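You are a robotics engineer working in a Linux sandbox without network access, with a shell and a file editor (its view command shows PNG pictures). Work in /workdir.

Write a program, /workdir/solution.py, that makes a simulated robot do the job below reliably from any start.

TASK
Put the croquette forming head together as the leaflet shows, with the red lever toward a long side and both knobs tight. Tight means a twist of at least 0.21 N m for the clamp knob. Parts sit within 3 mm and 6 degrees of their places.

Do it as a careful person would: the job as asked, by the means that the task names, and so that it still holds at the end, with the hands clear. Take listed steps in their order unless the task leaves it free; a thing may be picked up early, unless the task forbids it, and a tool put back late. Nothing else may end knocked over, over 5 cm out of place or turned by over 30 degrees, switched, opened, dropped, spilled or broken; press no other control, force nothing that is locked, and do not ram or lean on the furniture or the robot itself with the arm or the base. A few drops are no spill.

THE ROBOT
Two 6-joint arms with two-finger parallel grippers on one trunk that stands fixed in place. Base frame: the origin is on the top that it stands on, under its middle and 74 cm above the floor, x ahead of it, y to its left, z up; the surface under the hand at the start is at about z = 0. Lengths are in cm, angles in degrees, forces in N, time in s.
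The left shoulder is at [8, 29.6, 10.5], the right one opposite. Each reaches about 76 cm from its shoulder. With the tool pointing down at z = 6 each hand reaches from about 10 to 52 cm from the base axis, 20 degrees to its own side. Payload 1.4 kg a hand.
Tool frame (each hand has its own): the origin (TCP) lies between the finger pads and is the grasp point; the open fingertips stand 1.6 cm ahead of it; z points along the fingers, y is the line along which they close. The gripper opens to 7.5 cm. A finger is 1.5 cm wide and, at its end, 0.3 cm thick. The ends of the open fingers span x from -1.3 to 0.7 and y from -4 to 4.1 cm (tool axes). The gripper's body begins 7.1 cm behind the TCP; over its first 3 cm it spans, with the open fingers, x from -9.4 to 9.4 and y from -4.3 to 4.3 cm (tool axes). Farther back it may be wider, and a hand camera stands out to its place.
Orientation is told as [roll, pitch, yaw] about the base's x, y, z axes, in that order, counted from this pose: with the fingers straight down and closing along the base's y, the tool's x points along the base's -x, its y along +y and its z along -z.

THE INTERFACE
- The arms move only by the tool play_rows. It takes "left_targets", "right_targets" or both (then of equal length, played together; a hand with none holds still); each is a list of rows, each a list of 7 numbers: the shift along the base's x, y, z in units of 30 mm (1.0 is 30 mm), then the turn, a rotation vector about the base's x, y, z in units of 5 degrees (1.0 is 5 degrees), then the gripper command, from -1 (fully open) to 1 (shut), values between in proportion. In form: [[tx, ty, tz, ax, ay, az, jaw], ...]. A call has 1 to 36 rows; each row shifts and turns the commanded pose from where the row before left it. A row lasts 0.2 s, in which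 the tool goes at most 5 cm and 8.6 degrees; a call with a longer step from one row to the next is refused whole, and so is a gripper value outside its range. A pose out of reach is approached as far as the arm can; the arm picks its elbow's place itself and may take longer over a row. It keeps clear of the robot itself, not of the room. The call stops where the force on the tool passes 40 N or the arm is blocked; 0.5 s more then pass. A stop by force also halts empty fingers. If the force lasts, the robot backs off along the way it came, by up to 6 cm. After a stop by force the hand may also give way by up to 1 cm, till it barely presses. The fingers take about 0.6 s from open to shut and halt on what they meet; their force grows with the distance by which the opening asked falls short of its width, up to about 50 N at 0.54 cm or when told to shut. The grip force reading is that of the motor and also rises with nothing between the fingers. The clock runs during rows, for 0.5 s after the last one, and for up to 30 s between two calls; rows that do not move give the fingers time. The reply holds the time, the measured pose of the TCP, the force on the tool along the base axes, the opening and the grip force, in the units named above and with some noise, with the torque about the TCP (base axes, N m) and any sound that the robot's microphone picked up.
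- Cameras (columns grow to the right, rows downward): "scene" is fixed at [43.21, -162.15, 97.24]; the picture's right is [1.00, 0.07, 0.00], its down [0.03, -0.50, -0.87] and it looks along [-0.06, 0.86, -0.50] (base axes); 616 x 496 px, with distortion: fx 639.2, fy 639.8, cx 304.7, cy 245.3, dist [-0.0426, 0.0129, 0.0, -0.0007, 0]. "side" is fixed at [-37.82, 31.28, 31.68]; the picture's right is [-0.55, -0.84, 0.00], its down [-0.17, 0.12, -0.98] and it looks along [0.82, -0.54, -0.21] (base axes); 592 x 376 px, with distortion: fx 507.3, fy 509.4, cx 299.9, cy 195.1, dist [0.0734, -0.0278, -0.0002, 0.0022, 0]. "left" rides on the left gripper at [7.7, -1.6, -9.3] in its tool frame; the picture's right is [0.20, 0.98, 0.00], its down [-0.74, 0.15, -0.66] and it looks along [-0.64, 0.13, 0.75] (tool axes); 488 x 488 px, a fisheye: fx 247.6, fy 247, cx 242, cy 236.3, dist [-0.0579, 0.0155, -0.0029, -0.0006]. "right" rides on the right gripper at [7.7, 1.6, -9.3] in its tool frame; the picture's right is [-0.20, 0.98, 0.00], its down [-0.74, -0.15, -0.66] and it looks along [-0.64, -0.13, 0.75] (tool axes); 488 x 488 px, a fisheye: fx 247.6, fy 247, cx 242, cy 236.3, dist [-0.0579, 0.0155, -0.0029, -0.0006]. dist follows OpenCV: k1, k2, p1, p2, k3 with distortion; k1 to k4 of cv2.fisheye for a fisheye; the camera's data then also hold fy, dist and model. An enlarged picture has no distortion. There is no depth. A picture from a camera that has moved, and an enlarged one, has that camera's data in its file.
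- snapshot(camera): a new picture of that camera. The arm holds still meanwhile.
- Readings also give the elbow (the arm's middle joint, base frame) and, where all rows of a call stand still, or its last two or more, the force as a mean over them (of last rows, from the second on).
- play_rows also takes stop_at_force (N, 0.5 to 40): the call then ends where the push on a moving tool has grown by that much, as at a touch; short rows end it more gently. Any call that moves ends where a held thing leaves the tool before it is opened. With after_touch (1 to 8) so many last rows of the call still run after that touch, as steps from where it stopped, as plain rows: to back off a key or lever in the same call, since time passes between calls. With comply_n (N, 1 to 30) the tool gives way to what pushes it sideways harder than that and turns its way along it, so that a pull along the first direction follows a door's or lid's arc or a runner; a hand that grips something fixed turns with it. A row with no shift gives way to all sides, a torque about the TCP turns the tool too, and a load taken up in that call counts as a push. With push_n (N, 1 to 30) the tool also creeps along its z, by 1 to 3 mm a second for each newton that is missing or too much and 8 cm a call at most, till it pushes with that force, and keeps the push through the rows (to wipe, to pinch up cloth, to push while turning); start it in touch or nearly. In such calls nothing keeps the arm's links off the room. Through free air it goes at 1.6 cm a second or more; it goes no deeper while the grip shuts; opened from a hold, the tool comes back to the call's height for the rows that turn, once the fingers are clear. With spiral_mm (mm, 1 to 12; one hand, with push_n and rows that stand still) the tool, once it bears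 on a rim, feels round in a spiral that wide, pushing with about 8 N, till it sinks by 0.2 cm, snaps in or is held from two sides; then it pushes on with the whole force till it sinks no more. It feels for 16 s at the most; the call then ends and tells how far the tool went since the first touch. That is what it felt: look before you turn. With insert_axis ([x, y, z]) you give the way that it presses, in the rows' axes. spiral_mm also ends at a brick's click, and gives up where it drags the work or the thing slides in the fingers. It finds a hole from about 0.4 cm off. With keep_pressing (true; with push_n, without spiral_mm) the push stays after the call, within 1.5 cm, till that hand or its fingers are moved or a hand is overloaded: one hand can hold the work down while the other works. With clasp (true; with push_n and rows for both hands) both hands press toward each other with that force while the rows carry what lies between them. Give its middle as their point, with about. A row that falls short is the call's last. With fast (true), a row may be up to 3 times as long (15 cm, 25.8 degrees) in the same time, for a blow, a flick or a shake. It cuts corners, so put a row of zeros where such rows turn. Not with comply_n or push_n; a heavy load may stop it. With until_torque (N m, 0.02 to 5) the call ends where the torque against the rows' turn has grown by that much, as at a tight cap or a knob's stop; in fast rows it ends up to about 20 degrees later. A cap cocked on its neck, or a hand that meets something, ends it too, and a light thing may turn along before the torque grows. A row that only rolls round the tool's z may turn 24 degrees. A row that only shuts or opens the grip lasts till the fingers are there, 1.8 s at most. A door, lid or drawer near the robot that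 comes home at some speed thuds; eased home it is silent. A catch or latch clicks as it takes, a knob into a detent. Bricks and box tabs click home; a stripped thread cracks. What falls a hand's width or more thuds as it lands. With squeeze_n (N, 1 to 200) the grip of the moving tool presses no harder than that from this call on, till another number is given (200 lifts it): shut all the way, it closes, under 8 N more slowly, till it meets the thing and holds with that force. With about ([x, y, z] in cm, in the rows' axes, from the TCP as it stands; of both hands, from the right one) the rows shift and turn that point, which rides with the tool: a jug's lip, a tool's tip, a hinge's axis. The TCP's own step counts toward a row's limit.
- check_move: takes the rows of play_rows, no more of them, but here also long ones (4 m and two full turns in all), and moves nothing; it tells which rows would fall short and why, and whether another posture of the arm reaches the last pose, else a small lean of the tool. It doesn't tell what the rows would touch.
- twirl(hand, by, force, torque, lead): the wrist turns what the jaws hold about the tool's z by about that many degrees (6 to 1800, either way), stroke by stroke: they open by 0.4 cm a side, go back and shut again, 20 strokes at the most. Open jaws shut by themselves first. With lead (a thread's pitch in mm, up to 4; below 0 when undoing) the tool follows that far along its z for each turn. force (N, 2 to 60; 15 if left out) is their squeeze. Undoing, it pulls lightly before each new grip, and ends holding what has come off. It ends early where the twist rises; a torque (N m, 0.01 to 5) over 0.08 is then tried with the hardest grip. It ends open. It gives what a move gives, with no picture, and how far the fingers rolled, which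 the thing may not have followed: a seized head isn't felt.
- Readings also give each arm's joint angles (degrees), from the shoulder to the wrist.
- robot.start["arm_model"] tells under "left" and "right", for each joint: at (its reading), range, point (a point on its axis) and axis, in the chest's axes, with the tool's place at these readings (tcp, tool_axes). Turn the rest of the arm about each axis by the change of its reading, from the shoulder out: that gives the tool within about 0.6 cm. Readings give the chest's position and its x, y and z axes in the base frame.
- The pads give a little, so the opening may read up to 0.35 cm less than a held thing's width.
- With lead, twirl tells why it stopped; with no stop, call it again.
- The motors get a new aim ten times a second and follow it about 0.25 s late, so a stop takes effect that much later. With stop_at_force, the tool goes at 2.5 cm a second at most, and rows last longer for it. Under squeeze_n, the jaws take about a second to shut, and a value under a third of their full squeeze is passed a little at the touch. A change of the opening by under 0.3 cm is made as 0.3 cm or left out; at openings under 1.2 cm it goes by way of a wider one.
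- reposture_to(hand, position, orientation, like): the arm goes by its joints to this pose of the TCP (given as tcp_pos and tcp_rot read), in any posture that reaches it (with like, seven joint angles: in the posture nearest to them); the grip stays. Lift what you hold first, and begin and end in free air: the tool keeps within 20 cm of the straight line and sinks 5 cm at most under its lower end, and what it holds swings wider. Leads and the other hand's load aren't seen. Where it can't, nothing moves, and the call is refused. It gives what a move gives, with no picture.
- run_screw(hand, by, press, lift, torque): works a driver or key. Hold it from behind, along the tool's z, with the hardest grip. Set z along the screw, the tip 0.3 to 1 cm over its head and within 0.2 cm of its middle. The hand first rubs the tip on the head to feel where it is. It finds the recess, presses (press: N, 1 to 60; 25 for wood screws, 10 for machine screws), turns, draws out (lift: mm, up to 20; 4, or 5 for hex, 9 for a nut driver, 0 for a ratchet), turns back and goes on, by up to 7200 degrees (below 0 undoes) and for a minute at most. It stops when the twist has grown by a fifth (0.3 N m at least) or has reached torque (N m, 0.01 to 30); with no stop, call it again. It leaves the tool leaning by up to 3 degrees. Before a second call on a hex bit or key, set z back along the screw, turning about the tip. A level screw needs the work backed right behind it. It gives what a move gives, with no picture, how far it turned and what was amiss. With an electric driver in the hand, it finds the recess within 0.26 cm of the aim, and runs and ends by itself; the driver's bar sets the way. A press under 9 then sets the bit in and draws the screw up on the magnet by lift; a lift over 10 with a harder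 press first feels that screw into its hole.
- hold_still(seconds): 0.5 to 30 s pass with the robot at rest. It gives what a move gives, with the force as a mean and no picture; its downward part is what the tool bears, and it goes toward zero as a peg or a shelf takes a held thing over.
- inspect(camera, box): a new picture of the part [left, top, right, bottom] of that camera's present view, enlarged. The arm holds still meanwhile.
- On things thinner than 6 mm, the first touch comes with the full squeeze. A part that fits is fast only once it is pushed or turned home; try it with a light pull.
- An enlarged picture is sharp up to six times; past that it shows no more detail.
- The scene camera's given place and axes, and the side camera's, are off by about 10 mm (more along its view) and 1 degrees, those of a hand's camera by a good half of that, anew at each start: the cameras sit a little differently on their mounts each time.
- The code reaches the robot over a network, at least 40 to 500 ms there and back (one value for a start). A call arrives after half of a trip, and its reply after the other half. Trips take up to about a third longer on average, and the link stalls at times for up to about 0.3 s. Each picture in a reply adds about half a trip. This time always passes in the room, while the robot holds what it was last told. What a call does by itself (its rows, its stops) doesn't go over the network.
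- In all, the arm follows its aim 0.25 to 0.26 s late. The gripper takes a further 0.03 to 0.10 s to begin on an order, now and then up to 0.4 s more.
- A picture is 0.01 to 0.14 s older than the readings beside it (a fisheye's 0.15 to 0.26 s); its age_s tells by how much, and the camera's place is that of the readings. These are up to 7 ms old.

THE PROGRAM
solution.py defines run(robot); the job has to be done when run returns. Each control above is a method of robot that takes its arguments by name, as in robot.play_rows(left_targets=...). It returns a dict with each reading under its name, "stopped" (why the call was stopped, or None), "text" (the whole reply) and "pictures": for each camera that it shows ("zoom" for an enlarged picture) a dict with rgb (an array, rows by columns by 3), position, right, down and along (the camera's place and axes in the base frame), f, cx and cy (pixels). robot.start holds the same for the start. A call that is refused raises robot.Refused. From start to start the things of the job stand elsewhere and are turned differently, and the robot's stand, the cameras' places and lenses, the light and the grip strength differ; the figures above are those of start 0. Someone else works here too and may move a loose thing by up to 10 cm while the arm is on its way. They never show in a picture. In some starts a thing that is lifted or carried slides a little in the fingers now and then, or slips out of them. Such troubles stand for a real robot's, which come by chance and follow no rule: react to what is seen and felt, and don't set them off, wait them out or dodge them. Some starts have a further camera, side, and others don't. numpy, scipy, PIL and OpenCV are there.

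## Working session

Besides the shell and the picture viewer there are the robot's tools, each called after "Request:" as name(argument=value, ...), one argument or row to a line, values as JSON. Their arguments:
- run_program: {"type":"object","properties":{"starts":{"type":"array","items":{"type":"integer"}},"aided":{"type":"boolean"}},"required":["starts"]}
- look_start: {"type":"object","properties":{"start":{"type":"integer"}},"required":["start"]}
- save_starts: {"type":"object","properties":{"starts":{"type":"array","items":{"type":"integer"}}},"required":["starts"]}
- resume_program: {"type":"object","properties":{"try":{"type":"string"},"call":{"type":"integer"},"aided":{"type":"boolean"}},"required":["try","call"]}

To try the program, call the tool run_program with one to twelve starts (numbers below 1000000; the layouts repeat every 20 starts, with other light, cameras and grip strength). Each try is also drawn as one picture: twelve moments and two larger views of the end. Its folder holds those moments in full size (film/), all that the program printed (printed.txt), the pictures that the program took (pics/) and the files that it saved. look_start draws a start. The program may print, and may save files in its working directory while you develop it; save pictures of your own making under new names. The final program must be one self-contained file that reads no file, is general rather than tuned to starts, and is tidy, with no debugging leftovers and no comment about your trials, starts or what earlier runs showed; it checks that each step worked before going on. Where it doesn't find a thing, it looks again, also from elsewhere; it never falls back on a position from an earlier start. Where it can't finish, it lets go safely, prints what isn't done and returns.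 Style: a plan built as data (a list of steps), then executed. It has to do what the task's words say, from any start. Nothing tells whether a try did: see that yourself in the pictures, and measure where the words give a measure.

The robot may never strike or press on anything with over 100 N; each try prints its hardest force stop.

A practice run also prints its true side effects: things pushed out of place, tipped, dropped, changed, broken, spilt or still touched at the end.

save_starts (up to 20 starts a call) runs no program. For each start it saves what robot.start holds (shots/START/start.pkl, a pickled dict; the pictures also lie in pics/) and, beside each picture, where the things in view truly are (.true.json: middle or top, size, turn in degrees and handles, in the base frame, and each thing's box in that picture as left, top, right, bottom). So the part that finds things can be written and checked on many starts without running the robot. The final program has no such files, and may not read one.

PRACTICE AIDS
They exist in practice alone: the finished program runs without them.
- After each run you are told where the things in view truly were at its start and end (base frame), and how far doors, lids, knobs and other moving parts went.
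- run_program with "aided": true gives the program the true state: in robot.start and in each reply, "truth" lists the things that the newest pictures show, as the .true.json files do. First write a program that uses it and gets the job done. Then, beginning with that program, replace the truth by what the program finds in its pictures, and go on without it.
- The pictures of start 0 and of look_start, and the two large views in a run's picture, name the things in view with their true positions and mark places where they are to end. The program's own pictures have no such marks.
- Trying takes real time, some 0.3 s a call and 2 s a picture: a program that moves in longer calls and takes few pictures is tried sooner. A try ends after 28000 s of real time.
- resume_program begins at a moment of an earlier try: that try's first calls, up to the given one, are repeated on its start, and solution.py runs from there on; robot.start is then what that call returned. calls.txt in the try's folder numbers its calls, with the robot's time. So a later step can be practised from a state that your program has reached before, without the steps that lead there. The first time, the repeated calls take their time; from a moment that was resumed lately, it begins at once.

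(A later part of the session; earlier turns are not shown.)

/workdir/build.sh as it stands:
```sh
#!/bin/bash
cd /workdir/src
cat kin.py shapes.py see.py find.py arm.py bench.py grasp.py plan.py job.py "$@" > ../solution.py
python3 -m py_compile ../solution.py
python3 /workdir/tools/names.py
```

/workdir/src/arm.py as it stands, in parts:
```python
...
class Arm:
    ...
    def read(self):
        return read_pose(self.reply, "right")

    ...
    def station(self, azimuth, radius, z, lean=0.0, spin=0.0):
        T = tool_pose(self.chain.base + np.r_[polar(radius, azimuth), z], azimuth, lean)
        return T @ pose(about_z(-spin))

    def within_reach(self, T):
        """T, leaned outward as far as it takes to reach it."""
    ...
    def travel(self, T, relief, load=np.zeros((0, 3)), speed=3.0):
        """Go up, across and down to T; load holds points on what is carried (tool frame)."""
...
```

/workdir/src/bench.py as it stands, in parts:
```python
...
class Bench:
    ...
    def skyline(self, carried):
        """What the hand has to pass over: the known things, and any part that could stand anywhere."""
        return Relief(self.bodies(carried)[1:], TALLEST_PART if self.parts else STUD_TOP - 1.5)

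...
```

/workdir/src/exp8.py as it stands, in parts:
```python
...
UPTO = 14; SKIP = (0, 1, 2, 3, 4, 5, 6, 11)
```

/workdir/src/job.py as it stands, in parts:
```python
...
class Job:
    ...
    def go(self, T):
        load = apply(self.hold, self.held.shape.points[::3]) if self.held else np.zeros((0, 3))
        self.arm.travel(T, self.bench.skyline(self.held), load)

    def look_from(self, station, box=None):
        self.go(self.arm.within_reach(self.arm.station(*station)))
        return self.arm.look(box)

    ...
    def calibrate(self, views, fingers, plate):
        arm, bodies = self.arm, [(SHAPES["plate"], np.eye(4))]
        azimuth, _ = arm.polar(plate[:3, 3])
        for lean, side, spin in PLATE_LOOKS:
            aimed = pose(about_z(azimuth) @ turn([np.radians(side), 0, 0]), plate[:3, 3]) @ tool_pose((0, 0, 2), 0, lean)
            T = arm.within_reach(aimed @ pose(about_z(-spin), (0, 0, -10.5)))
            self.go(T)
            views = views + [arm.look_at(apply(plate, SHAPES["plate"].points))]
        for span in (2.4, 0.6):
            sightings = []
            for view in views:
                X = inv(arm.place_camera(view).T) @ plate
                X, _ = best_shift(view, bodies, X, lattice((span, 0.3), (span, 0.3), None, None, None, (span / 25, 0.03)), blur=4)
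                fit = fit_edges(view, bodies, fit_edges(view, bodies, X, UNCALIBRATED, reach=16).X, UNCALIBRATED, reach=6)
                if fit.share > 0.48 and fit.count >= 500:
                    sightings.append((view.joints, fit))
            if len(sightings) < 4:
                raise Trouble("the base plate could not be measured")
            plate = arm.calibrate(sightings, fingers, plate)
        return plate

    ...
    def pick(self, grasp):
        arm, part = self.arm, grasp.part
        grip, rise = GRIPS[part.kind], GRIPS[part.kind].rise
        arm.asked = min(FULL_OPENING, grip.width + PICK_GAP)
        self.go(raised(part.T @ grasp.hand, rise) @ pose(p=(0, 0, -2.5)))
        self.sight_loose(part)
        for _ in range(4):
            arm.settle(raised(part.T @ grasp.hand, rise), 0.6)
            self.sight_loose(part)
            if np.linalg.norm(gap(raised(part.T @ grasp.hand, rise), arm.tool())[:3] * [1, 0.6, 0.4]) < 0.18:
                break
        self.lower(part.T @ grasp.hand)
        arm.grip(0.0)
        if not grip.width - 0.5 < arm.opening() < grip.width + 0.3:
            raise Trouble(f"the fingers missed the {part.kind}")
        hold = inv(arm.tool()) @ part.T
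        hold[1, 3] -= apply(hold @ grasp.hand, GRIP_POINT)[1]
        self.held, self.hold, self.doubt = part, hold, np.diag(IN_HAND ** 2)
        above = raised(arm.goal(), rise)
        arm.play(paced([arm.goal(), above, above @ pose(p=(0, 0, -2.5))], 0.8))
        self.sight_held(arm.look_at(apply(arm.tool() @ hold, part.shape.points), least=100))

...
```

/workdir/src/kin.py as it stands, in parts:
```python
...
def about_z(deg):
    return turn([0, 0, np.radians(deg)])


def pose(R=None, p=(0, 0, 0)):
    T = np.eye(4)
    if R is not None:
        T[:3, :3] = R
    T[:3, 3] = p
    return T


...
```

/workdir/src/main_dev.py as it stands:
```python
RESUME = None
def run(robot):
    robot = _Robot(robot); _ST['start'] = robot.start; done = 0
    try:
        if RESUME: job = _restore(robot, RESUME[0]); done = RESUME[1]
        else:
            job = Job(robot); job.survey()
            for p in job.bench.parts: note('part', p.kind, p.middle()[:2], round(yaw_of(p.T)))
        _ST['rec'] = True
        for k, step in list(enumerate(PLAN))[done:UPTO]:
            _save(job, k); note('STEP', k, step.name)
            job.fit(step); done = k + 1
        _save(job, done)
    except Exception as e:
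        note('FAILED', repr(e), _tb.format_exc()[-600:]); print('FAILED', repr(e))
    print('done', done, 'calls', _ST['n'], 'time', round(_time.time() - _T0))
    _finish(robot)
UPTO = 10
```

```bash
cd /workdir && cat > tools/ed.py <<'E'
def sub(f,a,b):
    f='/workdir/src/'+f; s=open(f).read(); assert s.count(a)==1,(f,a,s.count(a)); open(f,'w').write(s.replace(a,b))
E
python3 - <<'E'
exec(open('/workdir/tools/ed.py').read())
sub('main_dev.py','''[done:UPTO]:
''','''[done:UPTO]:
            if k in SKIP: continue
''')
sub('main_dev.py','RESUME = None\n','RESUME = None; SKIP = ()\n')
sub('job.py','self.arm.travel(T, self.bench.skyline(self.held), load)','self.arm.travel(self.arm.within_reach(T), self.bench.skyline(self.held), load)')
sub('job.py','self.go(self.arm.within_reach(self.arm.station(*station)))','self.go(self.arm.station(*station))')
sub('job.py','''            T = arm.within_reach(aimed @ pose(about_z(-spin), (0, 0, -10.5)))
            self.go(T)
''','''            self.go(aimed @ pose(about_z(-spin), (0, 0, -10.5)))
''')
sub('job.py','above, above @ pose(p=(0, 0, -2.5))], 0.8))','above, arm.within_reach(above @ pose(p=(0, 0, -2.5)))], 0.8))')
E
python3 tools/t15.py 19; ./build.sh debug.py main_dev.py exp8.py
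```

```text
19 3s 675 j j j j j j:19/-68 3.6 r s s b k k n[32/-6 1.2] t^16
```

Request:
run_program(
  starts=[0,3,4,5,13,17],
  aided=true,
)

```text
start 0: the program ran to its end; ended at 240 s after 109 calls; force stops 0; side effects: fh bridge is still touched; picture: runs/016_start0/film.png
truly, at the start (base frame, cm): forming head plate middle [46.4, -19.6, 3.6], turned -47.0 degrees; iris jaw middle [26.9, -16.0, 1.5], turned -10.0 degrees; iris jaw middle [22.2, 13.5, 1.5], turned -157.0 degrees; iris jaw middle [34.5, -26.8, 1.5], turned -51.0 degrees; iris jaw middle [19.4, -24.0, 1.5], turned -50.0 degrees; iris jaw middle [37.2, -5.9, 1.5], turned -114.0 degrees; iris jaw middle [17.6, 3.3, 1.5], turned 127.0 degrees; drive ring middle [55.5, -37.0, 1.7], turned 128.0 degrees; bridge plate middle [28.1, -36.5, 0.5], turned -54.0 degrees; dough nozzle middle [63.2, -17.0, 1.7], turned -35.0 degrees; filling tube middle [65.5, -22.4, 2.2], turned -57.0 degrees; spacer sleeve middle [50.6, -8.5, 1.6], turned -139.0 degrees; spacer sleeve middle [44.9, -33.3, 1.6], turned 29.0 degrees; clamp knob middle [38.4, 5.9, 0.9], turned 59.0 degrees; clamp knob middle [26.8, 1.6, 0.9], turned 175.0 degrees; forming head leaflet middle [56.6, 11.5, 13.3], turned -44.0 degrees
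truly, at the end (base frame, cm): forming head plate middle [46.4, -19.6, 3.6], turned -47.0 degrees; iris jaw middle [26.9, -16.0, 1.5], turned -10.0 degrees; iris jaw middle [22.2, 13.5, 1.5], turned -157.0 degrees; iris jaw middle [34.5, -26.8, 1.5], turned -51.0 degrees; iris jaw middle [19.4, -24.0, 1.5], turned -50.0 degrees; iris jaw middle [37.2, -5.9, 1.5], turned -114.0 degrees; iris jaw middle [17.6, 3.3, 1.5], turned 127.0 degrees; drive ring middle [55.5, -37.0, 1.7], turned 128.0 degrees; bridge plate middle [46.4, -19.7, 5.7], turned -47.0 degrees; dough nozzle middle [63.2, -17.0, 1.7], turned -35.0 degrees; filling tube middle [65.5, -22.4, 2.2], turned -57.0 degrees; spacer sleeve middle [51.7, -25.3, 3.2], turned -154.0 degrees; spacer sleeve middle [41.1, -13.9, 3.2], turned 58.0 degrees; clamp knob middle [38.4, 5.9, 0.9], turned 59.0 degrees; clamp knob middle [26.8, 1.6, 0.9], turned 175.0 degrees; forming head leaflet middle [56.6, 11.5, 13.3], turned -44.0 degrees
FAILED Trouble('the bridge did not go down')
done 9 calls 109 time 272

start 3: the program ran to its end; ended at 555 s after 207 calls; force stops 0; side effects: none; picture: runs/016_start3/film.png
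truly, at the start (base frame, cm): forming head plate middle [46.1, -14.4, 3.6], turned -117.0 degrees; iris jaw middle [41.5, 8.2, 1.5], turned -30.0 degrees; iris jaw middle [30.3, -9.6, 1.5], turned 81.0 degrees; iris jaw middle [16.9, 11.4, 1.5], turned -27.0 degrees; iris jaw middle [17.4, -2.9, 1.5], turned -142.0 degrees; iris jaw middle [34.1, 2.5, 1.5], turned 74.0 degrees; iris jaw middle [28.4, 10.5, 1.5], turned -120.0 degrees; drive ring middle [54.6, -32.4, 1.7], turned -35.0 degrees; bridge plate middle [26.0, -34.9, 0.5], turned -56.0 degrees; dough nozzle middle [43.8, -41.7, 1.7], turned 77.0 degrees; filling tube middle [15.2, -10.5, 2.2], turned 80.0 degrees; spacer sleeve middle [51.6, -0.4, 1.6], turned -73.0 degrees; spacer sleeve middle [32.0, -26.6, 1.6], turned -62.0 degrees; clamp knob middle [32.1, 16.1, 0.9], turned 51.0 degrees; clamp knob middle [60.8, -18.4, 0.9], turned 67.0 degrees; forming head leaflet middle [53.7, 16.9, 13.3], turned -45.0 degrees
truly, at the end (base frame, cm): forming head plate middle [46.1, -14.4, 3.6], turned -117.0 degrees; iris jaw middle [41.5, 8.2, 1.5], turned -30.0 degrees; iris jaw middle [30.3, -9.6, 1.5], turned 81.0 degrees; iris jaw middle [16.9, 11.4, 1.5], turned -27.0 degrees; iris jaw middle [17.4, -2.9, 1.5], turned -142.0 degrees; iris jaw middle [34.1, 2.5, 1.5], turned 74.0 degrees; iris jaw middle [28.4, 10.5, 1.5], turned -120.0 degrees; drive ring middle [54.6, -32.4, 1.7], turned -35.0 degrees; bridge plate middle [46.2, -14.4, 5.3], turned 63.0 degrees; dough nozzle middle [43.8, -41.7, 1.7], turned 77.0 degrees; filling tube middle [15.2, -10.5, 2.2], turned 80.0 degrees; spacer sleeve middle [49.7, -7.4, 3.2], turned -69.0 degrees; spacer sleeve middle [42.6, -21.3, 3.2], turned -75.0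 degrees; clamp knob middle [42.5, -21.3, 6.7], turned 3.0 degrees; clamp knob middle [60.8, -18.4, 0.9], turned 67.0 degrees; forming head leaflet middle [53.7, 16.9, 13.3], turned -45.0 degrees
FAILED Trouble('the arm stopped (stopped in row 28 (right hand): the held thing left the tool; the commanded pose is now the measured one)')
done 10 calls 207 time 668

start 4: the program ran to its end; ended at 247 s after 115 calls; force stops 0; side effects: fh bridge is still touched; picture: runs/016_start4/film.png
truly, at the start (base frame, cm): forming head plate middle [45.2, -30.2, 3.6], turned -43.0 degrees; iris jaw middle [29.5, -3.8, 1.5], turned 144.0 degrees; iris jaw middle [35.9, 1.5, 1.5], turned 52.0 degrees; iris jaw middle [25.1, -10.3, 1.5], turned 133.0 degrees; iris jaw middle [28.2, -22.9, 1.5], turned 39.0 degrees; iris jaw middle [33.7, -15.7, 1.5], turned -124.0 degrees; iris jaw middle [42.2, -4.8, 1.5], turned 151.0 degrees; drive ring middle [61.3, -39.9, 1.7], turned 131.0 degrees; bridge plate middle [27.0, -43.6, 0.5], turned 7.0 degrees; dough nozzle middle [61.3, -24.3, 1.7], turned -49.0 degrees; filling tube middle [56.1, -19.1, 2.2], turned -61.0 degrees; spacer sleeve middle [48.4, -44.7, 1.6], turned -179.0 degrees; spacer sleeve middle [41.6, -55.5, 1.6], turned 146.0 degrees; clamp knob middle [23.6, -27.9, 0.9], turned 165.0 degrees; clamp knob middle [46.3, -12.2, 0.9], turned 172.0 degrees; forming head leaflet middle [61.7, 2.1, 13.3], turned -45.0 degrees
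truly, at the end (base frame, cm): forming head plate middle [45.2, -30.2, 3.6], turned -43.0 degrees; iris jaw middle [29.5, -3.8, 1.5], turned 144.0 degrees; iris jaw middle [35.9, 1.5, 1.5], turned 52.0 degrees; iris jaw middle [25.1, -10.3, 1.5], turned 133.0 degrees; iris jaw middle [28.2, -22.9, 1.5], turned 39.0 degrees; iris jaw middle [33.7, -15.7, 1.5], turned -124.0 degrees; iris jaw middle [42.2, -4.8, 1.5], turned 151.0 degrees; drive ring middle [61.3, -39.9, 1.7], turned 131.0 degrees; bridge plate middle [45.2, -30.2, 6.1], turned -42.0 degrees; dough nozzle middle [61.3, -24.3, 1.7], turned -49.0 degrees; filling tube middle [56.1, -19.1, 2.2], turned -61.0 degrees; spacer sleeve middle [51.0, -35.4, 3.2], turned -161.0 degrees; spacer sleeve middle [39.5, -24.9, 3.2], turned -139.0 degrees; clamp knob middle [23.6, -27.9, 0.9], turned 165.0 degrees; clamp knob middle [46.3, -12.2, 0.9], turned 172.0 degrees; forming head leaflet middle [61.7, 2.1, 13.3], turned -45.0 degrees
FAILED Trouble('the bridge did not go down')
done 9 calls 115 time 283

start 5: the program ran to its end; ended at 241 s after 108 calls; force stops 0; side effects: fh bridge is still touched; picture: runs/016_start5/film.png
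truly, at the start (base frame, cm): forming head plate middle [36.1, -13.5, 3.6], turned -48.0 degrees; iris jaw middle [12.6, -15.3, 1.5], turned 110.0 degrees; iris jaw middle [33.5, 13.3, 1.5], turned -151.0 degrees; iris jaw middle [18.6, -2.1, 1.5], turned 46.0 degrees; iris jaw middle [25.9, 6.0, 1.5], turned 35.0 degrees; iris jaw middle [10.9, 12.6, 1.5], turned -18.0 degrees; iris jaw middle [50.3, -4.0, 1.5], turned -133.0 degrees; drive ring middle [51.0, -23.6, 1.7], turned 137.0 degrees; bridge plate middle [30.3, -38.6, 0.5], turned 147.0 degrees; dough nozzle middle [58.2, -13.4, 1.7], turned 174.0 degrees; filling tube middle [56.5, -6.8, 2.2], turned 28.0 degrees; spacer sleeve middle [61.0, -25.8, 1.6], turned 93.0 degrees; spacer sleeve middle [20.7, -13.1, 1.6], turned -107.0 degrees; clamp knob middle [24.1, -17.3, 0.9], turned 156.0 degrees; clamp knob middle [44.0, 0.5, 0.9], turned 142.0 degrees; forming head leaflet middle [53.6, 16.9, 13.3], turned -45.0 degrees
truly, at the end (base frame, cm): forming head plate middle [36.1, -13.5, 3.6], turned -48.0 degrees; iris jaw middle [12.6, -15.3, 1.5], turned 110.0 degrees; iris jaw middle [33.5, 13.3, 1.5], turned -151.0 degrees; iris jaw middle [18.6, -2.1, 1.5], turned 46.0 degrees; iris jaw middle [25.9, 6.0, 1.5], turned 35.0 degrees; iris jaw middle [10.9, 12.6, 1.5], turned -18.0 degrees; iris jaw middle [50.3, -4.0, 1.5], turned -133.0 degrees; drive ring middle [51.0, -23.6, 1.7], turned 137.0 degrees; bridge plate middle [36.1, -13.6, 5.7], turned 131.0 degrees; dough nozzle middle [58.2, -13.4, 1.7], turned 174.0 degrees; filling tube middle [56.5, -6.8, 2.2], turned 28.0 degrees; spacer sleeve middle [30.9, -7.7, 3.2], turned 134.0 degrees; spacer sleeve middle [41.3, -19.4, 3.2], turned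 -140.0 degrees; clamp knob middle [24.1, -17.3, 0.9], turned 156.0 degrees; clamp knob middle [44.0, 0.5, 0.9], turned 142.0 degrees; forming head leaflet middle [53.6, 16.9, 13.3], turned -45.0 degrees
FAILED Trouble('the bridge did not go down')
done 9 calls 108 time 316

start 13: the program ran to its end; ended at 544 s after 212 calls; force stops 0; side effects: none; picture: runs/016_start13/film.png
truly, at the start (base frame, cm): forming head plate middle [39.8, -14.0, 3.6], turned -48.0 degrees; iris jaw middle [14.8, 3.9, 1.5], turned -151.0 degrees; iris jaw middle [9.0, -7.9, 1.5], turned 54.0 degrees; iris jaw middle [26.7, -1.3, 1.5], turned 72.0 degrees; iris jaw middle [35.9, 4.7, 1.5], turned -52.0 degrees; iris jaw middle [52.0, -6.6, 1.5], turned 122.0 degrees; iris jaw middle [29.1, 15.9, 1.5], turned -75.0 degrees; drive ring middle [58.9, -20.5, 1.7], turned -40.0 degrees; bridge plate middle [25.4, -30.2, 0.5], turned -26.0 degrees; dough nozzle middle [47.4, -32.9, 1.7], turned -33.0 degrees; filling tube middle [15.6, 15.8, 2.2], turned 165.0 degrees; spacer sleeve middle [31.6, -45.4, 1.6], turned -66.0 degrees; spacer sleeve middle [53.1, -30.3, 1.6], turned 110.0 degrees; clamp knob middle [49.3, 0.3, 0.9], turned 43.0 degrees; clamp knob middle [43.8, 2.6, 0.9], turned 112.0 degrees; forming head leaflet middle [54.3, 16.5, 13.3], turned -45.0 degrees
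truly, at the end (base frame, cm): forming head plate middle [39.8, -14.1, 3.6], turned -48.0 degrees; iris jaw middle [14.8, 3.9, 1.5], turned -151.0 degrees; iris jaw middle [9.0, -7.9, 1.5], turned 54.0 degrees; iris jaw middle [26.7, -1.3, 1.5], turned 72.0 degrees; iris jaw middle [35.9, 4.7, 1.5], turned -52.0 degrees; iris jaw middle [52.0, -6.6, 1.5], turned 122.0 degrees; iris jaw middle [29.1, 15.9, 1.5], turned -75.0 degrees; drive ring middle [58.9, -20.5, 1.7], turned -40.0 degrees; bridge plate middle [39.7, -14.1, 5.3], turned -48.0 degrees; dough nozzle middle [47.4, -32.9, 1.7], turned -33.0 degrees; filling tube middle [15.6, 15.8, 2.2], turned 165.0 degrees; spacer sleeve middle [34.6, -8.3, 3.2], turned -9.0 degrees; spacer sleeve middle [45.0, -19.8, 3.2], turned 120.0 degrees; clamp knob middle [49.3, 0.3, 0.9], turned 43.0 degrees; clamp knob middle [45.0, -19.9, 6.7], turned 87.0 degrees; forming head leaflet middle [54.3, 16.5, 13.3], turned -45.0 degrees
FAILED Trouble('the arm stopped (stopped in row 27 (right hand): the held thing left the tool; the commanded pose is now the measured one)')
done 10 calls 212 time 669

start 17: the program ran to its end; ended at 232 s after 107 calls; force stops 0; side effects: fh bridge is still touched; picture: runs/016_start17/film.png
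truly, at the start (base frame, cm): forming head plate middle [42.2, -23.0, 3.6], turned -51.0 degrees; iris jaw middle [29.9, -47.2, 1.5], turned 11.0 degrees; iris jaw middle [17.6, -34.4, 1.5], turned -22.0 degrees; iris jaw middle [12.2, -17.5, 1.5], turned -114.0 degrees; iris jaw middle [24.0, -7.5, 1.5], turned -85.0 degrees; iris jaw middle [36.9, -2.1, 1.5], turned -29.0 degrees; iris jaw middle [29.1, 4.2, 1.5], turned 78.0 degrees; drive ring middle [63.2, -28.0, 1.7], turned -45.0 degrees; bridge plate middle [31.0, -29.5, 0.5], turned -48.0 degrees; dough nozzle middle [49.0, -8.9, 1.7], turned -138.0 degrees; filling tube middle [42.7, -7.0, 2.2], turned 33.0 degrees; spacer sleeve middle [39.9, -42.5, 1.6], turned 108.0 degrees; spacer sleeve middle [31.8, -39.7, 1.6], turned 43.0 degrees; clamp knob middle [20.3, 7.1, 0.9], turned -58.0 degrees; clamp knob middle [58.2, -15.1, 0.9], turned 44.0 degrees; forming head leaflet middle [53.7, 9.8, 13.3], turned -45.0 degrees
truly, at the end (base frame, cm): forming head plate middle [42.2, -23.0, 3.6], turned -51.0 degrees; iris jaw middle [29.9, -47.2, 1.5], turned 11.0 degrees; iris jaw middle [17.6, -34.4, 1.5], turned -22.0 degrees; iris jaw middle [12.2, -17.5, 1.5], turned -114.0 degrees; iris jaw middle [24.0, -7.5, 1.5], turned -85.0 degrees; iris jaw middle [36.9, -2.1, 1.5], turned -29.0 degrees; iris jaw middle [29.1, 4.2, 1.5], turned 78.0 degrees; drive ring middle [63.2, -28.0, 1.7], turned -45.0 degrees; bridge plate middle [42.1, -23.1, 6.1], turned -51.0 degrees; dough nozzle middle [49.0, -8.9, 1.7], turned -138.0 degrees; filling tube middle [42.7, -7.0, 2.2], turned 33.0 degrees; spacer sleeve middle [37.3, -16.9, 3.2], turned 161.0 degrees; spacer sleeve middle [47.1, -29.1, 3.2], turned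 65.0 degrees; clamp knob middle [20.3, 7.1, 0.9], turned -58.0 degrees; clamp knob middle [58.2, -15.1, 0.9], turned 44.0 degrees; forming head leaflet middle [53.7, 9.8, 13.3], turned -45.0 degrees
FAILED Trouble('the bridge did not go down')
done 9 calls 107 time 309
```

```bash
cd /workdir && for s in 0 4 5 17 3 13; do echo == $s; sed -n '/STEP 9/,/STEP 10/p' runs/016_start$s/log.txt | grep -E "pick|MISS|sink" | cut -c1-130 | sed 's/  */ /g' | tail -6; done; for s in 3 13; do sed -n '/STEP 10/,/FAILED/p' runs/016_start$s/log.txt | grep -v "fit v" | cut -c1-170 | sed 's/  */ /g' | head -64; done
```

```text
== 0
 101 256 MISS 0.164 [ 0.09 0.12 -0.37 0.54 -0.17 0.15]
 103 261 MISS 0.175 [-0.04 0.13 -0.39 0.43 -0.03 -0.28]
 105 265 MISS 0.147 [ 0.05 -0.01 -0.26 0.11 -0.21 0.96]
 107 269 MISS 0.079 [-0.06 0.05 -0.04 0.29 0.09 -0.03]
 108 270 sink to 1.80 [-0.04 -0.04 1.74 0.19 -0.01 -0.02] [ 1.1 0. -1.2]
 109 272 sink to -0.25 BLOCKED [ 0.03 -0.02 0.43 -0.01 0.1 -0. ] [4.1 0.6 2.9]
== 4
 98 255 pick bridge cost 0.3 az/r [-34.14 23.7 ] q [-28. 5. 124. 47. 92. -36.] lean 0
 107 267 picked w 5.52 hold vs plan [-0.1 0.01 -0. 0.04 0.35 -0.19]
 111 275 MISS 0.069 [-0.06 -0.02 -0.4 -0.4 0.17 -0.04]
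 113 279 MISS 0.089 [ 0.09 0. -0.13 -0.18 -0.01 0.16]
 114 281 sink to 1.80 [ 0.02 -0.06 1.7 -0.29 0.29 0.04] [ 2. 0.7 -1.5]
 115 283 sink to -0.25 BLOCKED [ 0.03 0. 0.8 0.42 -0.5 0.1 ] [ 3.4 -1.1 2.7]
== 5
 100 295 MISS 0.216 [-0.02 0.19 -0.44 0.62 -0.03 0.17]
 102 301 MISS 0.151 [ 0.08 0.08 -0.06 0.39 0.19 0.33]
 104 306 MISS 0.069 [-0. 0.06 -0.35 0.04 -0.16 0.08]
 106 311 MISS 0.104 [-0.07 0.02 0.08 0.48 0.1 -0.39]
 107 313 sink to 1.80 [-0.06 0.02 1.92 0.18 0.2 -0.4 ] [ 0.8 0.4 -0.9]
 108 316 sink to -0.25 BLOCKED [-0.04 0.03 0.44 -0.11 0.2 -0.31] [2.4 1.2 6.4]
== 17
 89 273 pick bridge cost 0.4 az/r [-0.12 23.69] q [ -7. 4. 124. 48. 87. 36.] lean 0
 99 291 picked w 5.53 hold vs plan [ 0.08 -0.03 0.09 -0.33 -0.18 -0.03]
 103 301 MISS 0.192 [-0.08 0.15 -0.42 0.66 -0.07 0.19]
 105 306 MISS 0.090 [-0.04 0.07 -0.29 0.35 -0.06 -0.11]
 106 307 sink to 1.80 [-0.02 0.05 1.84 0.25 -0.07 -0.12] [ 0.6 0. -1.2]
 107 309 sink to -0.25 BLOCKED [ 0.05 -0.02 0.83 -0.29 0.28 -0.02] [ 6. -1.4 5.2]
== 3
 95 299 pick bridge cost 0.5 az/r [-13.31 19.48] q [-17. -11. 138. 45. 96. 36.] lean 7
 104 313 picked w 5.55 hold vs plan [ 0.05 -0.02 0.04 -0.01 0.03 0.13]
 108 324 MISS 0.141 [ 0.08 -0.12 -0.78 -0.31 -0.73 0. ]
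 110 329 MISS 0.050 [ 0. -0.04 0.11 -0.36 0.2 -0.08]
 111 332 sink to 1.80 [ 0.1 -0.06 1.37 -0.54 -0.11 -0.15] [ 1.8 0.5 -0.9]
 112 334 sink to -0.25 [ 0.01 -0.08 0.1 -0.34 -0.1 -0.07] [1.9 1.2 0.5]
== 13
 105 321 MISS 0.093 [-0.04 0.05 -0.5 0.66 -0.07 0.27]
 107 325 MISS 0.173 [ 0.01 0.16 -0.2 0.54 0.13 -0.07]
 109 330 MISS 0.154 [ 0.06 0.14 -0.3 0.35 -0.19 -0.05]
 111 334 MISS 0.021 [ 0. -0.01 -0.15 0.05 0.03 0.12]
 112 336 sink to 1.80 [-0.07 -0.01 1.98 -0.15 0.12 0.11] [ 1. -0.1 -1.3]
 113 338 sink to -0.25 [-0.05 0.02 0.1 -0.46 0.2 0.11] [ 0.5 -0.3 -0.3]
 115 337 STEP 10 first knob screwed tight
 115 337 pick knob cost 0.9 az/r [61.98 53.42] q [62. 54. 49. 55. 92. -1.] lean 20
 118 343 settle [ 0.01 -0.03 -0.1 -0.55 -0.41 -0.01] [1. 1.6 0.1]
 120 345 lower [-0.02 -0.02 0.05 -0.28 -0.28 -0.09] [ 1.8 2.4 -0.6]
 123 349 picked w 2.85 hold vs plan [ 0.06 0.11 -0.06 0.7 0.49 -0.65]
 123 349 range 90 -90
 126 359 settle [-0.02 0.04 0.3 0.67 0.33 -0.28] [0.4 0.8 0.7]
 127 360 MISS 0.104 [ 0.01 0.08 0.31 0.83 -0.42 0. ]
 128 364 settle [-0.08 0.01 0.07 0.18 0.16 0.15] [1.6 0.6 0.7]
 129 365 MISS 0.140 [-0.11 -0.04 0.04 0.21 0.02 0. ]
 130 370 settle [-0.01 0.02 0.21 0.11 -0.34 -0.04] [1. 0. 0.4]
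 131 371 MISS 0.102 [ 0.06 0.06 0.23 -0.19 -0.41 0. ]
 132 375 settle [ 0.03 0.03 0.01 0.06 0.15 -0.12] [0.2 0. 0.6]
 133 377 MISS 0.041 [ 0.03 -0.01 0.03 0.24 0.05 0. ]
 134 379 sink to 0.80 [ 0.09 -0.03 1.01 0.16 -0.11 -0.06] [0.8 0. 0.9]
 134 379 touch want 0 1.01 at [ 0.09 -0.03 1.01 0.16 -0.11 -0.06] F [0.8 0. 0.9] M [ 0.02 -0.01 0.04] w 2.85 53.1
 135 390 stroke want -180 1.01 at [ 0.13 0.32 0.63 0.21 -0.46 -0.03] F [-2.8 -2.4 -1.4] M [ 0.21 -0.61 0.08] w 2.85 52.7
 136 392 pull want -180 1.33 at [ 0.21 0.25 0.67 0.13 -0.65 -0.5 ] F [-3.5 -3.4 -5.9] M [ 0.07 -0.44 0.03] w 2.85 52.9
 137 394 back want -180 0.63 at [ 0.08 0.29 0.64 0.26 -0.41 -0.49] F [ 0.9 -0.3 1.3] M [ 0.11 -0.05 -0.05] w 2.85 53.4
 140 400 KNOB 0 turned 180 [-0.01 0.01 0.65 0.35 0.52 -0.12] plate [ 45.22 -13.67] 62.8
 142 411 stroke want -180 0.65 at [ 0.18 0.43 0.7 0.79 -0.66 -0.07] F [-0.5 -1.7 -0.8] M [0.07 0.02 0.06] w 2.88 11.5
 145 416 KNOB 1 turned 360 [-0.01 -0.03 0.6 0.12 0.31 -0.3 ] plate [ 45.19 -13.62] 62.9
 147 428 stroke want -180 0.6 at [ 0.15 0.35 0.52 0.74 -0.31 0.13] F [-0.5 -2. 0.2] M [0.05 0.07 0. ] w 2.88 13.4
 150 433 KNOB 2 turned 540 [-0.02 -0.04 0.53 0.13 0.32 -0.25] plate [ 45.18 -13.64] 62.9
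 152 445 stroke want -180 0.53 at [ 0.13 0.31 0.47 0.6 -0.13 0.37] F [-2.6 -1.5 0.7] M [-0.05 0.12 0.04] w 2.88 13.9
 155 451 KNOB 3 turned 720 [-0.01 -0.04 0.47 0.1 0.32 -0.25] plate [ 45.23 -13.67] 62.8
 157 462 stroke want -180 0.47 at [ 0.13 0.31 0.34 0.6 -0.12 0.47] F [-1. -1.8 0.5] M [-0.03 0.06 0.04] w 2.88 14.1
 160 468 KNOB 4 turned 900 [-0.01 -0.04 0.4 0.12 0.27 -0.17] plate [ 45.21 -13.7 ] 62.8
 162 479 stroke want -180 0.4 at [ 0.13 0.33 0.3 0.65 -0.27 0.03] F [-1.4 -1. 0.7] M [ 0.09 -0.12 0.01] w 2.88 13.9
 165 484 KNOB 5 turned 1080 [-0.01 -0.03 0.36 -0.09 0.32 -0.2 ] plate [ 45.19 -13.7 ] 62.9
 167 495 stroke want -180 0.36 at [ 0.18 0.36 0.08 0.65 -0.28 -0.17] F [-1.2 -2. 0.2] M [0.06 0.03 0.07] w 2.88 12.6
 170 501 KNOB 6 turned 1260 [ 0. -0.04 0.26 0.22 0.25 -0.39] plate [ 45.15 -13.7 ] 62.8
 172 512 stroke want -180 0.26 at [ 0.16 0.37 0.04 0.73 -0.09 0.31] F [ 0. -1.3 -0.7] M [0.02 0.03 0.02] w 2.88 13.8
 175 519 KNOB 7 turned 1440 [-0.01 -0.02 0.23 -0.01 0.38 -0.25] plate [ 45.2 -13.65] 62.8
 177 533 stroke want -180 0.23 at [ 0.15 0.4 -0. 0.69 -0.19 -0.13] F [-2.5 -3.4 -0.2] M [ 0.1 -0.2 0.06] w 2.88 13.5
 180 541 KNOB 8 turned 1620 [ 0. -0.03 0.15 0.17 0.29 -0.15] plate [ 45.19 -13.66] 62.9
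 182 555 stroke want -180 0.15 at [ 0.12 0.24 -0.27 0.3 -0.31 -0.26] F [-3.5 -2.6 -0.5] M [ 0.07 -0.23 0.05] w 2.88 14.4
 185 564 KNOB 9 turned 1800 [-0. -0.02 0.1 -0.06 0.33 -0.11] plate [ 45.18 -13.66] 63.0
 187 581 stroke want -180 0.1 at [ 0.11 0.26 -0.39 0.3 -0.31 -0.15] F [-2.3 -2.1 1.2] M [ 0.11 -0.14 0.05] w 2.88 13.4
 190 590 KNOB 10 turned 1980 [-0.01 -0.02 0.05 -0.03 0.35 -0.1 ] plate [ 45.19 -13.65] 62.9
 192 603 stroke want -180 0.05 at [ 0.18 0.37 -0.39 0.6 -0.33 0.4 ] F [-2. -1.7 -0.3] M [ 0.06 -0.25 0.05] w 2.88 13.9
 195 611 KNOB 11 turned 2160 [-0.01 -0.02 -0.01 -0.11 0.31 -0.18] plate [ 45.18 -13.68] 62.9
 197 623 stroke want -180 0 at [-0.56 -1.21 -0.4 -2.16 1.05 1.29] F [-6. 0.4 0. ] M [-0.05 -0.12 0.1 ] w 2.3 9.7
 200 633 KNOB 12 turned 2340 [-0. -0.02 -0.05 0.21 0.3 -0.1 ] plate [ 45.2 -13.66] 62.9
 202 646 stroke want -180 0 at [-0.8 -1.56 -0.32 -3.15 1.76 1.41] F [-3.2 2. -1.5] M [0.05 0.02 0.07] w 1.45 1.4
 205 655 KNOB 13 turned 2520 [-0.01 -0.02 -0.02 -0.21 0.33 -0.02] plate [ 45.22 -13.68] 62.9
 207 668 STOPPED stopped in row 28 (right hand): the held thing left the tool; the commanded pose is now the measured one
 207 668 FAILED Trouble('the arm stopped (stopped in row 28 (right hand): the held thing left the tool; the commanded pose is now the measured one)') d], **k)
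 116 341 STEP 10 first knob screwed tight
 116 341 pick knob cost 0.7 az/r [40.19 51.03] q [40. 55. 46. 67. 92. 6.] lean 14
 119 347 settle [0.12 0.13 0.74 0.76 0.4 0.11] [2.2 1.5 0.6]
 121 350 settle [-0.01 0.04 -0.07 0.12 0.43 0.2 ] [1.6 1.5 0.4]
 123 352 lower [-0.05 -0.14 -0.06 -0.16 0.15 0.19] [ 2.4 1. -0.3]
 126 355 picked w 2.85 hold vs plan [ 0.13 0.07 0.07 0.4 -0.69 -0.23]
 126 355 range 90 -90
 129 365 settle [-0.04 0.07 0.04 -0.08 0.28 0.08] [1.5 0.1 0.5]
 130 366 MISS 0.090 [-0.07 0.01 0.05 0.12 -0.05 0. ]
 131 370 settle [-0.03 -0.17 -0.07 -0.1 0.35 0.07] [ 1.6 0.5 -0.1]
 132 371 MISS 0.301 [-0.24 -0.04 -0.09 0.26 0.22 0. ]
 133 375 settle [ 0.11 0.05 0.25 0.11 -0.12 -0.11] [ 0.4 -0.2 0.5]
 134 376 MISS 0.156 [ 0.11 -0.05 0.24 -0.06 -0.1 0. ]
 135 380 settle [-0.02 0.14 0.1 0.01 -0.21 0.07] [0.6 0.8 0.8]
 136 381 MISS 0.255 [ 0.19 0.08 0.12 -0.14 -0.09 0. ]
 137 385 settle [-0.05 -0.07 -0.07 -0. 0.33 0.02] [1.1 0.3 0.1]
 138 386 MISS 0.095 [-0.05 0.06 -0.09 0.22 0.1 0. ]
 139 389 sink to 0.80 [-0.02 0.06 0.82 0.28 0.01 0. ] [0.7 1.1 0.9]
 139 389 touch want 0 0.82 at [-0.02 0.06 0.82 0.28 0.01 0. ] F [0.7 1.1 0.9] M [-0.02 -0.66 0.04] w 2.85 52.4
 140 398 stroke want -180 0.82 at [ 0.12 0.06 0.71 0.35 -0.16 0.5 ] F [-2.3 -0.5 0.8] M [0.04 0.03 0.04] w 2.85 51.9
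 141 400 pull want -180 1.41 at [ 0.19 -0.03 0.73 -0.34 -0.53 0.42] F [-4. -1.7 -4.9] M [ 0.07 -0.45 0.04] w 2.85 52.3
 142 402 back want -180 0.71 at [ 0.15 0.06 0.71 0.11 -0.33 0.34] F [3.3 1. 4.1] M [-0.11 0.41 0.03] w 2.85 51.9
 145 407 KNOB 0 turned 180 [ 0.01 0.07 0.79 0.26 0.87 -0. ] plate [ 40.71 -13.61] 131.9
 147 417 stroke want -180 0.79 at [ 0.16 0.04 0.61 -0.18 -0.41 0.27] F [-3. -1.9 -0.2] M [ 0.04 -0.2 0.07] w 2.88 14.7
 150 422 KNOB 1 turned 360 [0. 0.09 0.73 0.2 0.86 0.03] plate [ 40.65 -13.6 ] 132.0
 152 433 stroke want -180 0.73 at [ 0.18 0.08 0.67 -0.26 -0.48 0.55] F [-2. -1.9 0.2] M [ 0.05 -0.08 0.02] w 2.88 13.3
 155 438 KNOB 2 turned 540 [0. 0.07 0.66 0.11 0.96 0.27] plate [ 40.7 -13.65] 132.0
 157 448 stroke want -180 0.66 at [ 0.13 0.06 0.52 -0.16 -0.28 0.3 ] F [-2.1 -2.1 0.1] M [ 0.05 -0.14 0.06] w 2.88 13.4
 160 453 KNOB 3 turned 720 [0.01 0.08 0.6 0.12 0.91 0.29] plate [ 40.69 -13.57] 132.1
 162 464 stroke want -180 0.6 at [ 0.11 0.05 0.43 -0. -0.17 0.34] F [-0.1 -1. -0.6] M [0.03 0.08 0.03] w 2.88 13.3
 165 469 KNOB 4 turned 900 [0.01 0.07 0.55 0.22 0.93 0.06] plate [ 40.69 -13.6 ] 132.1
 167 479 stroke want -180 0.55 at [ 0.04 0.03 0.36 -0.14 -0.14 0.32] F [-0.8 -0.8 0.4] M [ 0.04 -0.11 0.05] w 2.88 13.7
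 170 484 KNOB 5 turned 1080 [0.01 0.07 0.48 0.2 0.91 0.21] plate [ 40.71 -13.64] 132.1
 172 495 stroke want -180 0.48 at [ 0.07 0.07 0.39 -0.11 -0.02 0.65] F [-1.5 -0.1 1.1] M [ 0.02 -0.09 0.07] w 2.88 13.8
 175 499 KNOB 6 turned 1260 [0. 0.07 0.43 0.2 0.94 0.13] plate [ 40.68 -13.54] 132.2
 177 511 stroke want -180 0.43 at [ 0.04 0.02 0.16 0.02 -0.03 0.47] F [3.3 0.5 2. ] M [0.05 0.03 0.04] w 2.88 13.8
 180 517 KNOB 7 turned 1440 [0. 0.07 0.36 0.19 0.92 0.36] plate [ 40.67 -13.61] 132.1
 182 529 stroke want -180 0.36 at [ 0.08 0.06 0.09 0.11 -0.33 0.43] F [3.8 0. 2.4] M [0.05 0.13 0.11] w 2.88 14.4
 185 536 KNOB 8 turned 1620 [0. 0.07 0.29 0.11 0.98 0.26] plate [ 40.72 -13.62] 132.1
 187 549 stroke want -180 0.29 at [ 0.14 0.06 -0.07 -0.1 -0.36 0.39] F [-2.2 0.3 0.1] M [ 0.07 -0.18 0.04] w 2.88 9.0
 190 557 KNOB 9 turned 1800 [0.01 0.07 0.24 0.16 0.96 0.25] plate [ 40.68 -13.55] 132.2
 192 571 stroke want -180 0.24 at [ 0.04 0.02 -0.26 -0.35 -0.18 0.48] F [-5.4 -2.1 0.5] M [ 0.07 -0.01 0.09] w 2.88 13.9
 195 581 KNOB 10 turned 1980 [0. 0.08 0.17 0.12 0.95 0.2 ] plate [ 40.74 -13.59] 132.1
 197 594 stroke want -180 0.17 at [ 0.18 0.14 -0.22 0.44 -0.13 0.93] F [-2.3 -0.2 0.1] M [-0.01 0.02 0.1 ] w 2.88 9.2
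 200 601 KNOB 11 turned 2160 [-0. 0.07 0.1 0.09 0.94 0.28] plate [ 40.69 -13.58] 132.1
 202 616 stroke want -180 0.1 at [-0.45 -0.24 -0.27 -0.21 1.13 1.22] F [ 0. -0.4 0.2] M [0.08 0.04 0.14] w 2.88 7.3
 205 628 KNOB 12 turned 2340 [0. 0.07 0.08 0.17 0.87 0.08] plate [ 40.71 -13.62] 132.0
 207 642 stroke want -180 0.08 at [-0.47 -0.34 -0.28 -0.69 0.78 1.39] F [-1.7 0.6 0.2] M [0.06 0.11 0.16] w 2.91 10.0
 210 656 KNOB 13 turned 2520 [0.01 0.08 0.09 0.19 0.84 0.02] plate [ 40.74 -13.63] 131.9
 212 669 STOPPED stopped in row 27 (right hand): the held thing left the tool; the commanded pose is now the measured one
 212 669 FAILED Trouble('the arm stopped (stopped in row 27 (right hand): the held thing left the tool; the commanded pose is now the measured one)') d], **k)
```

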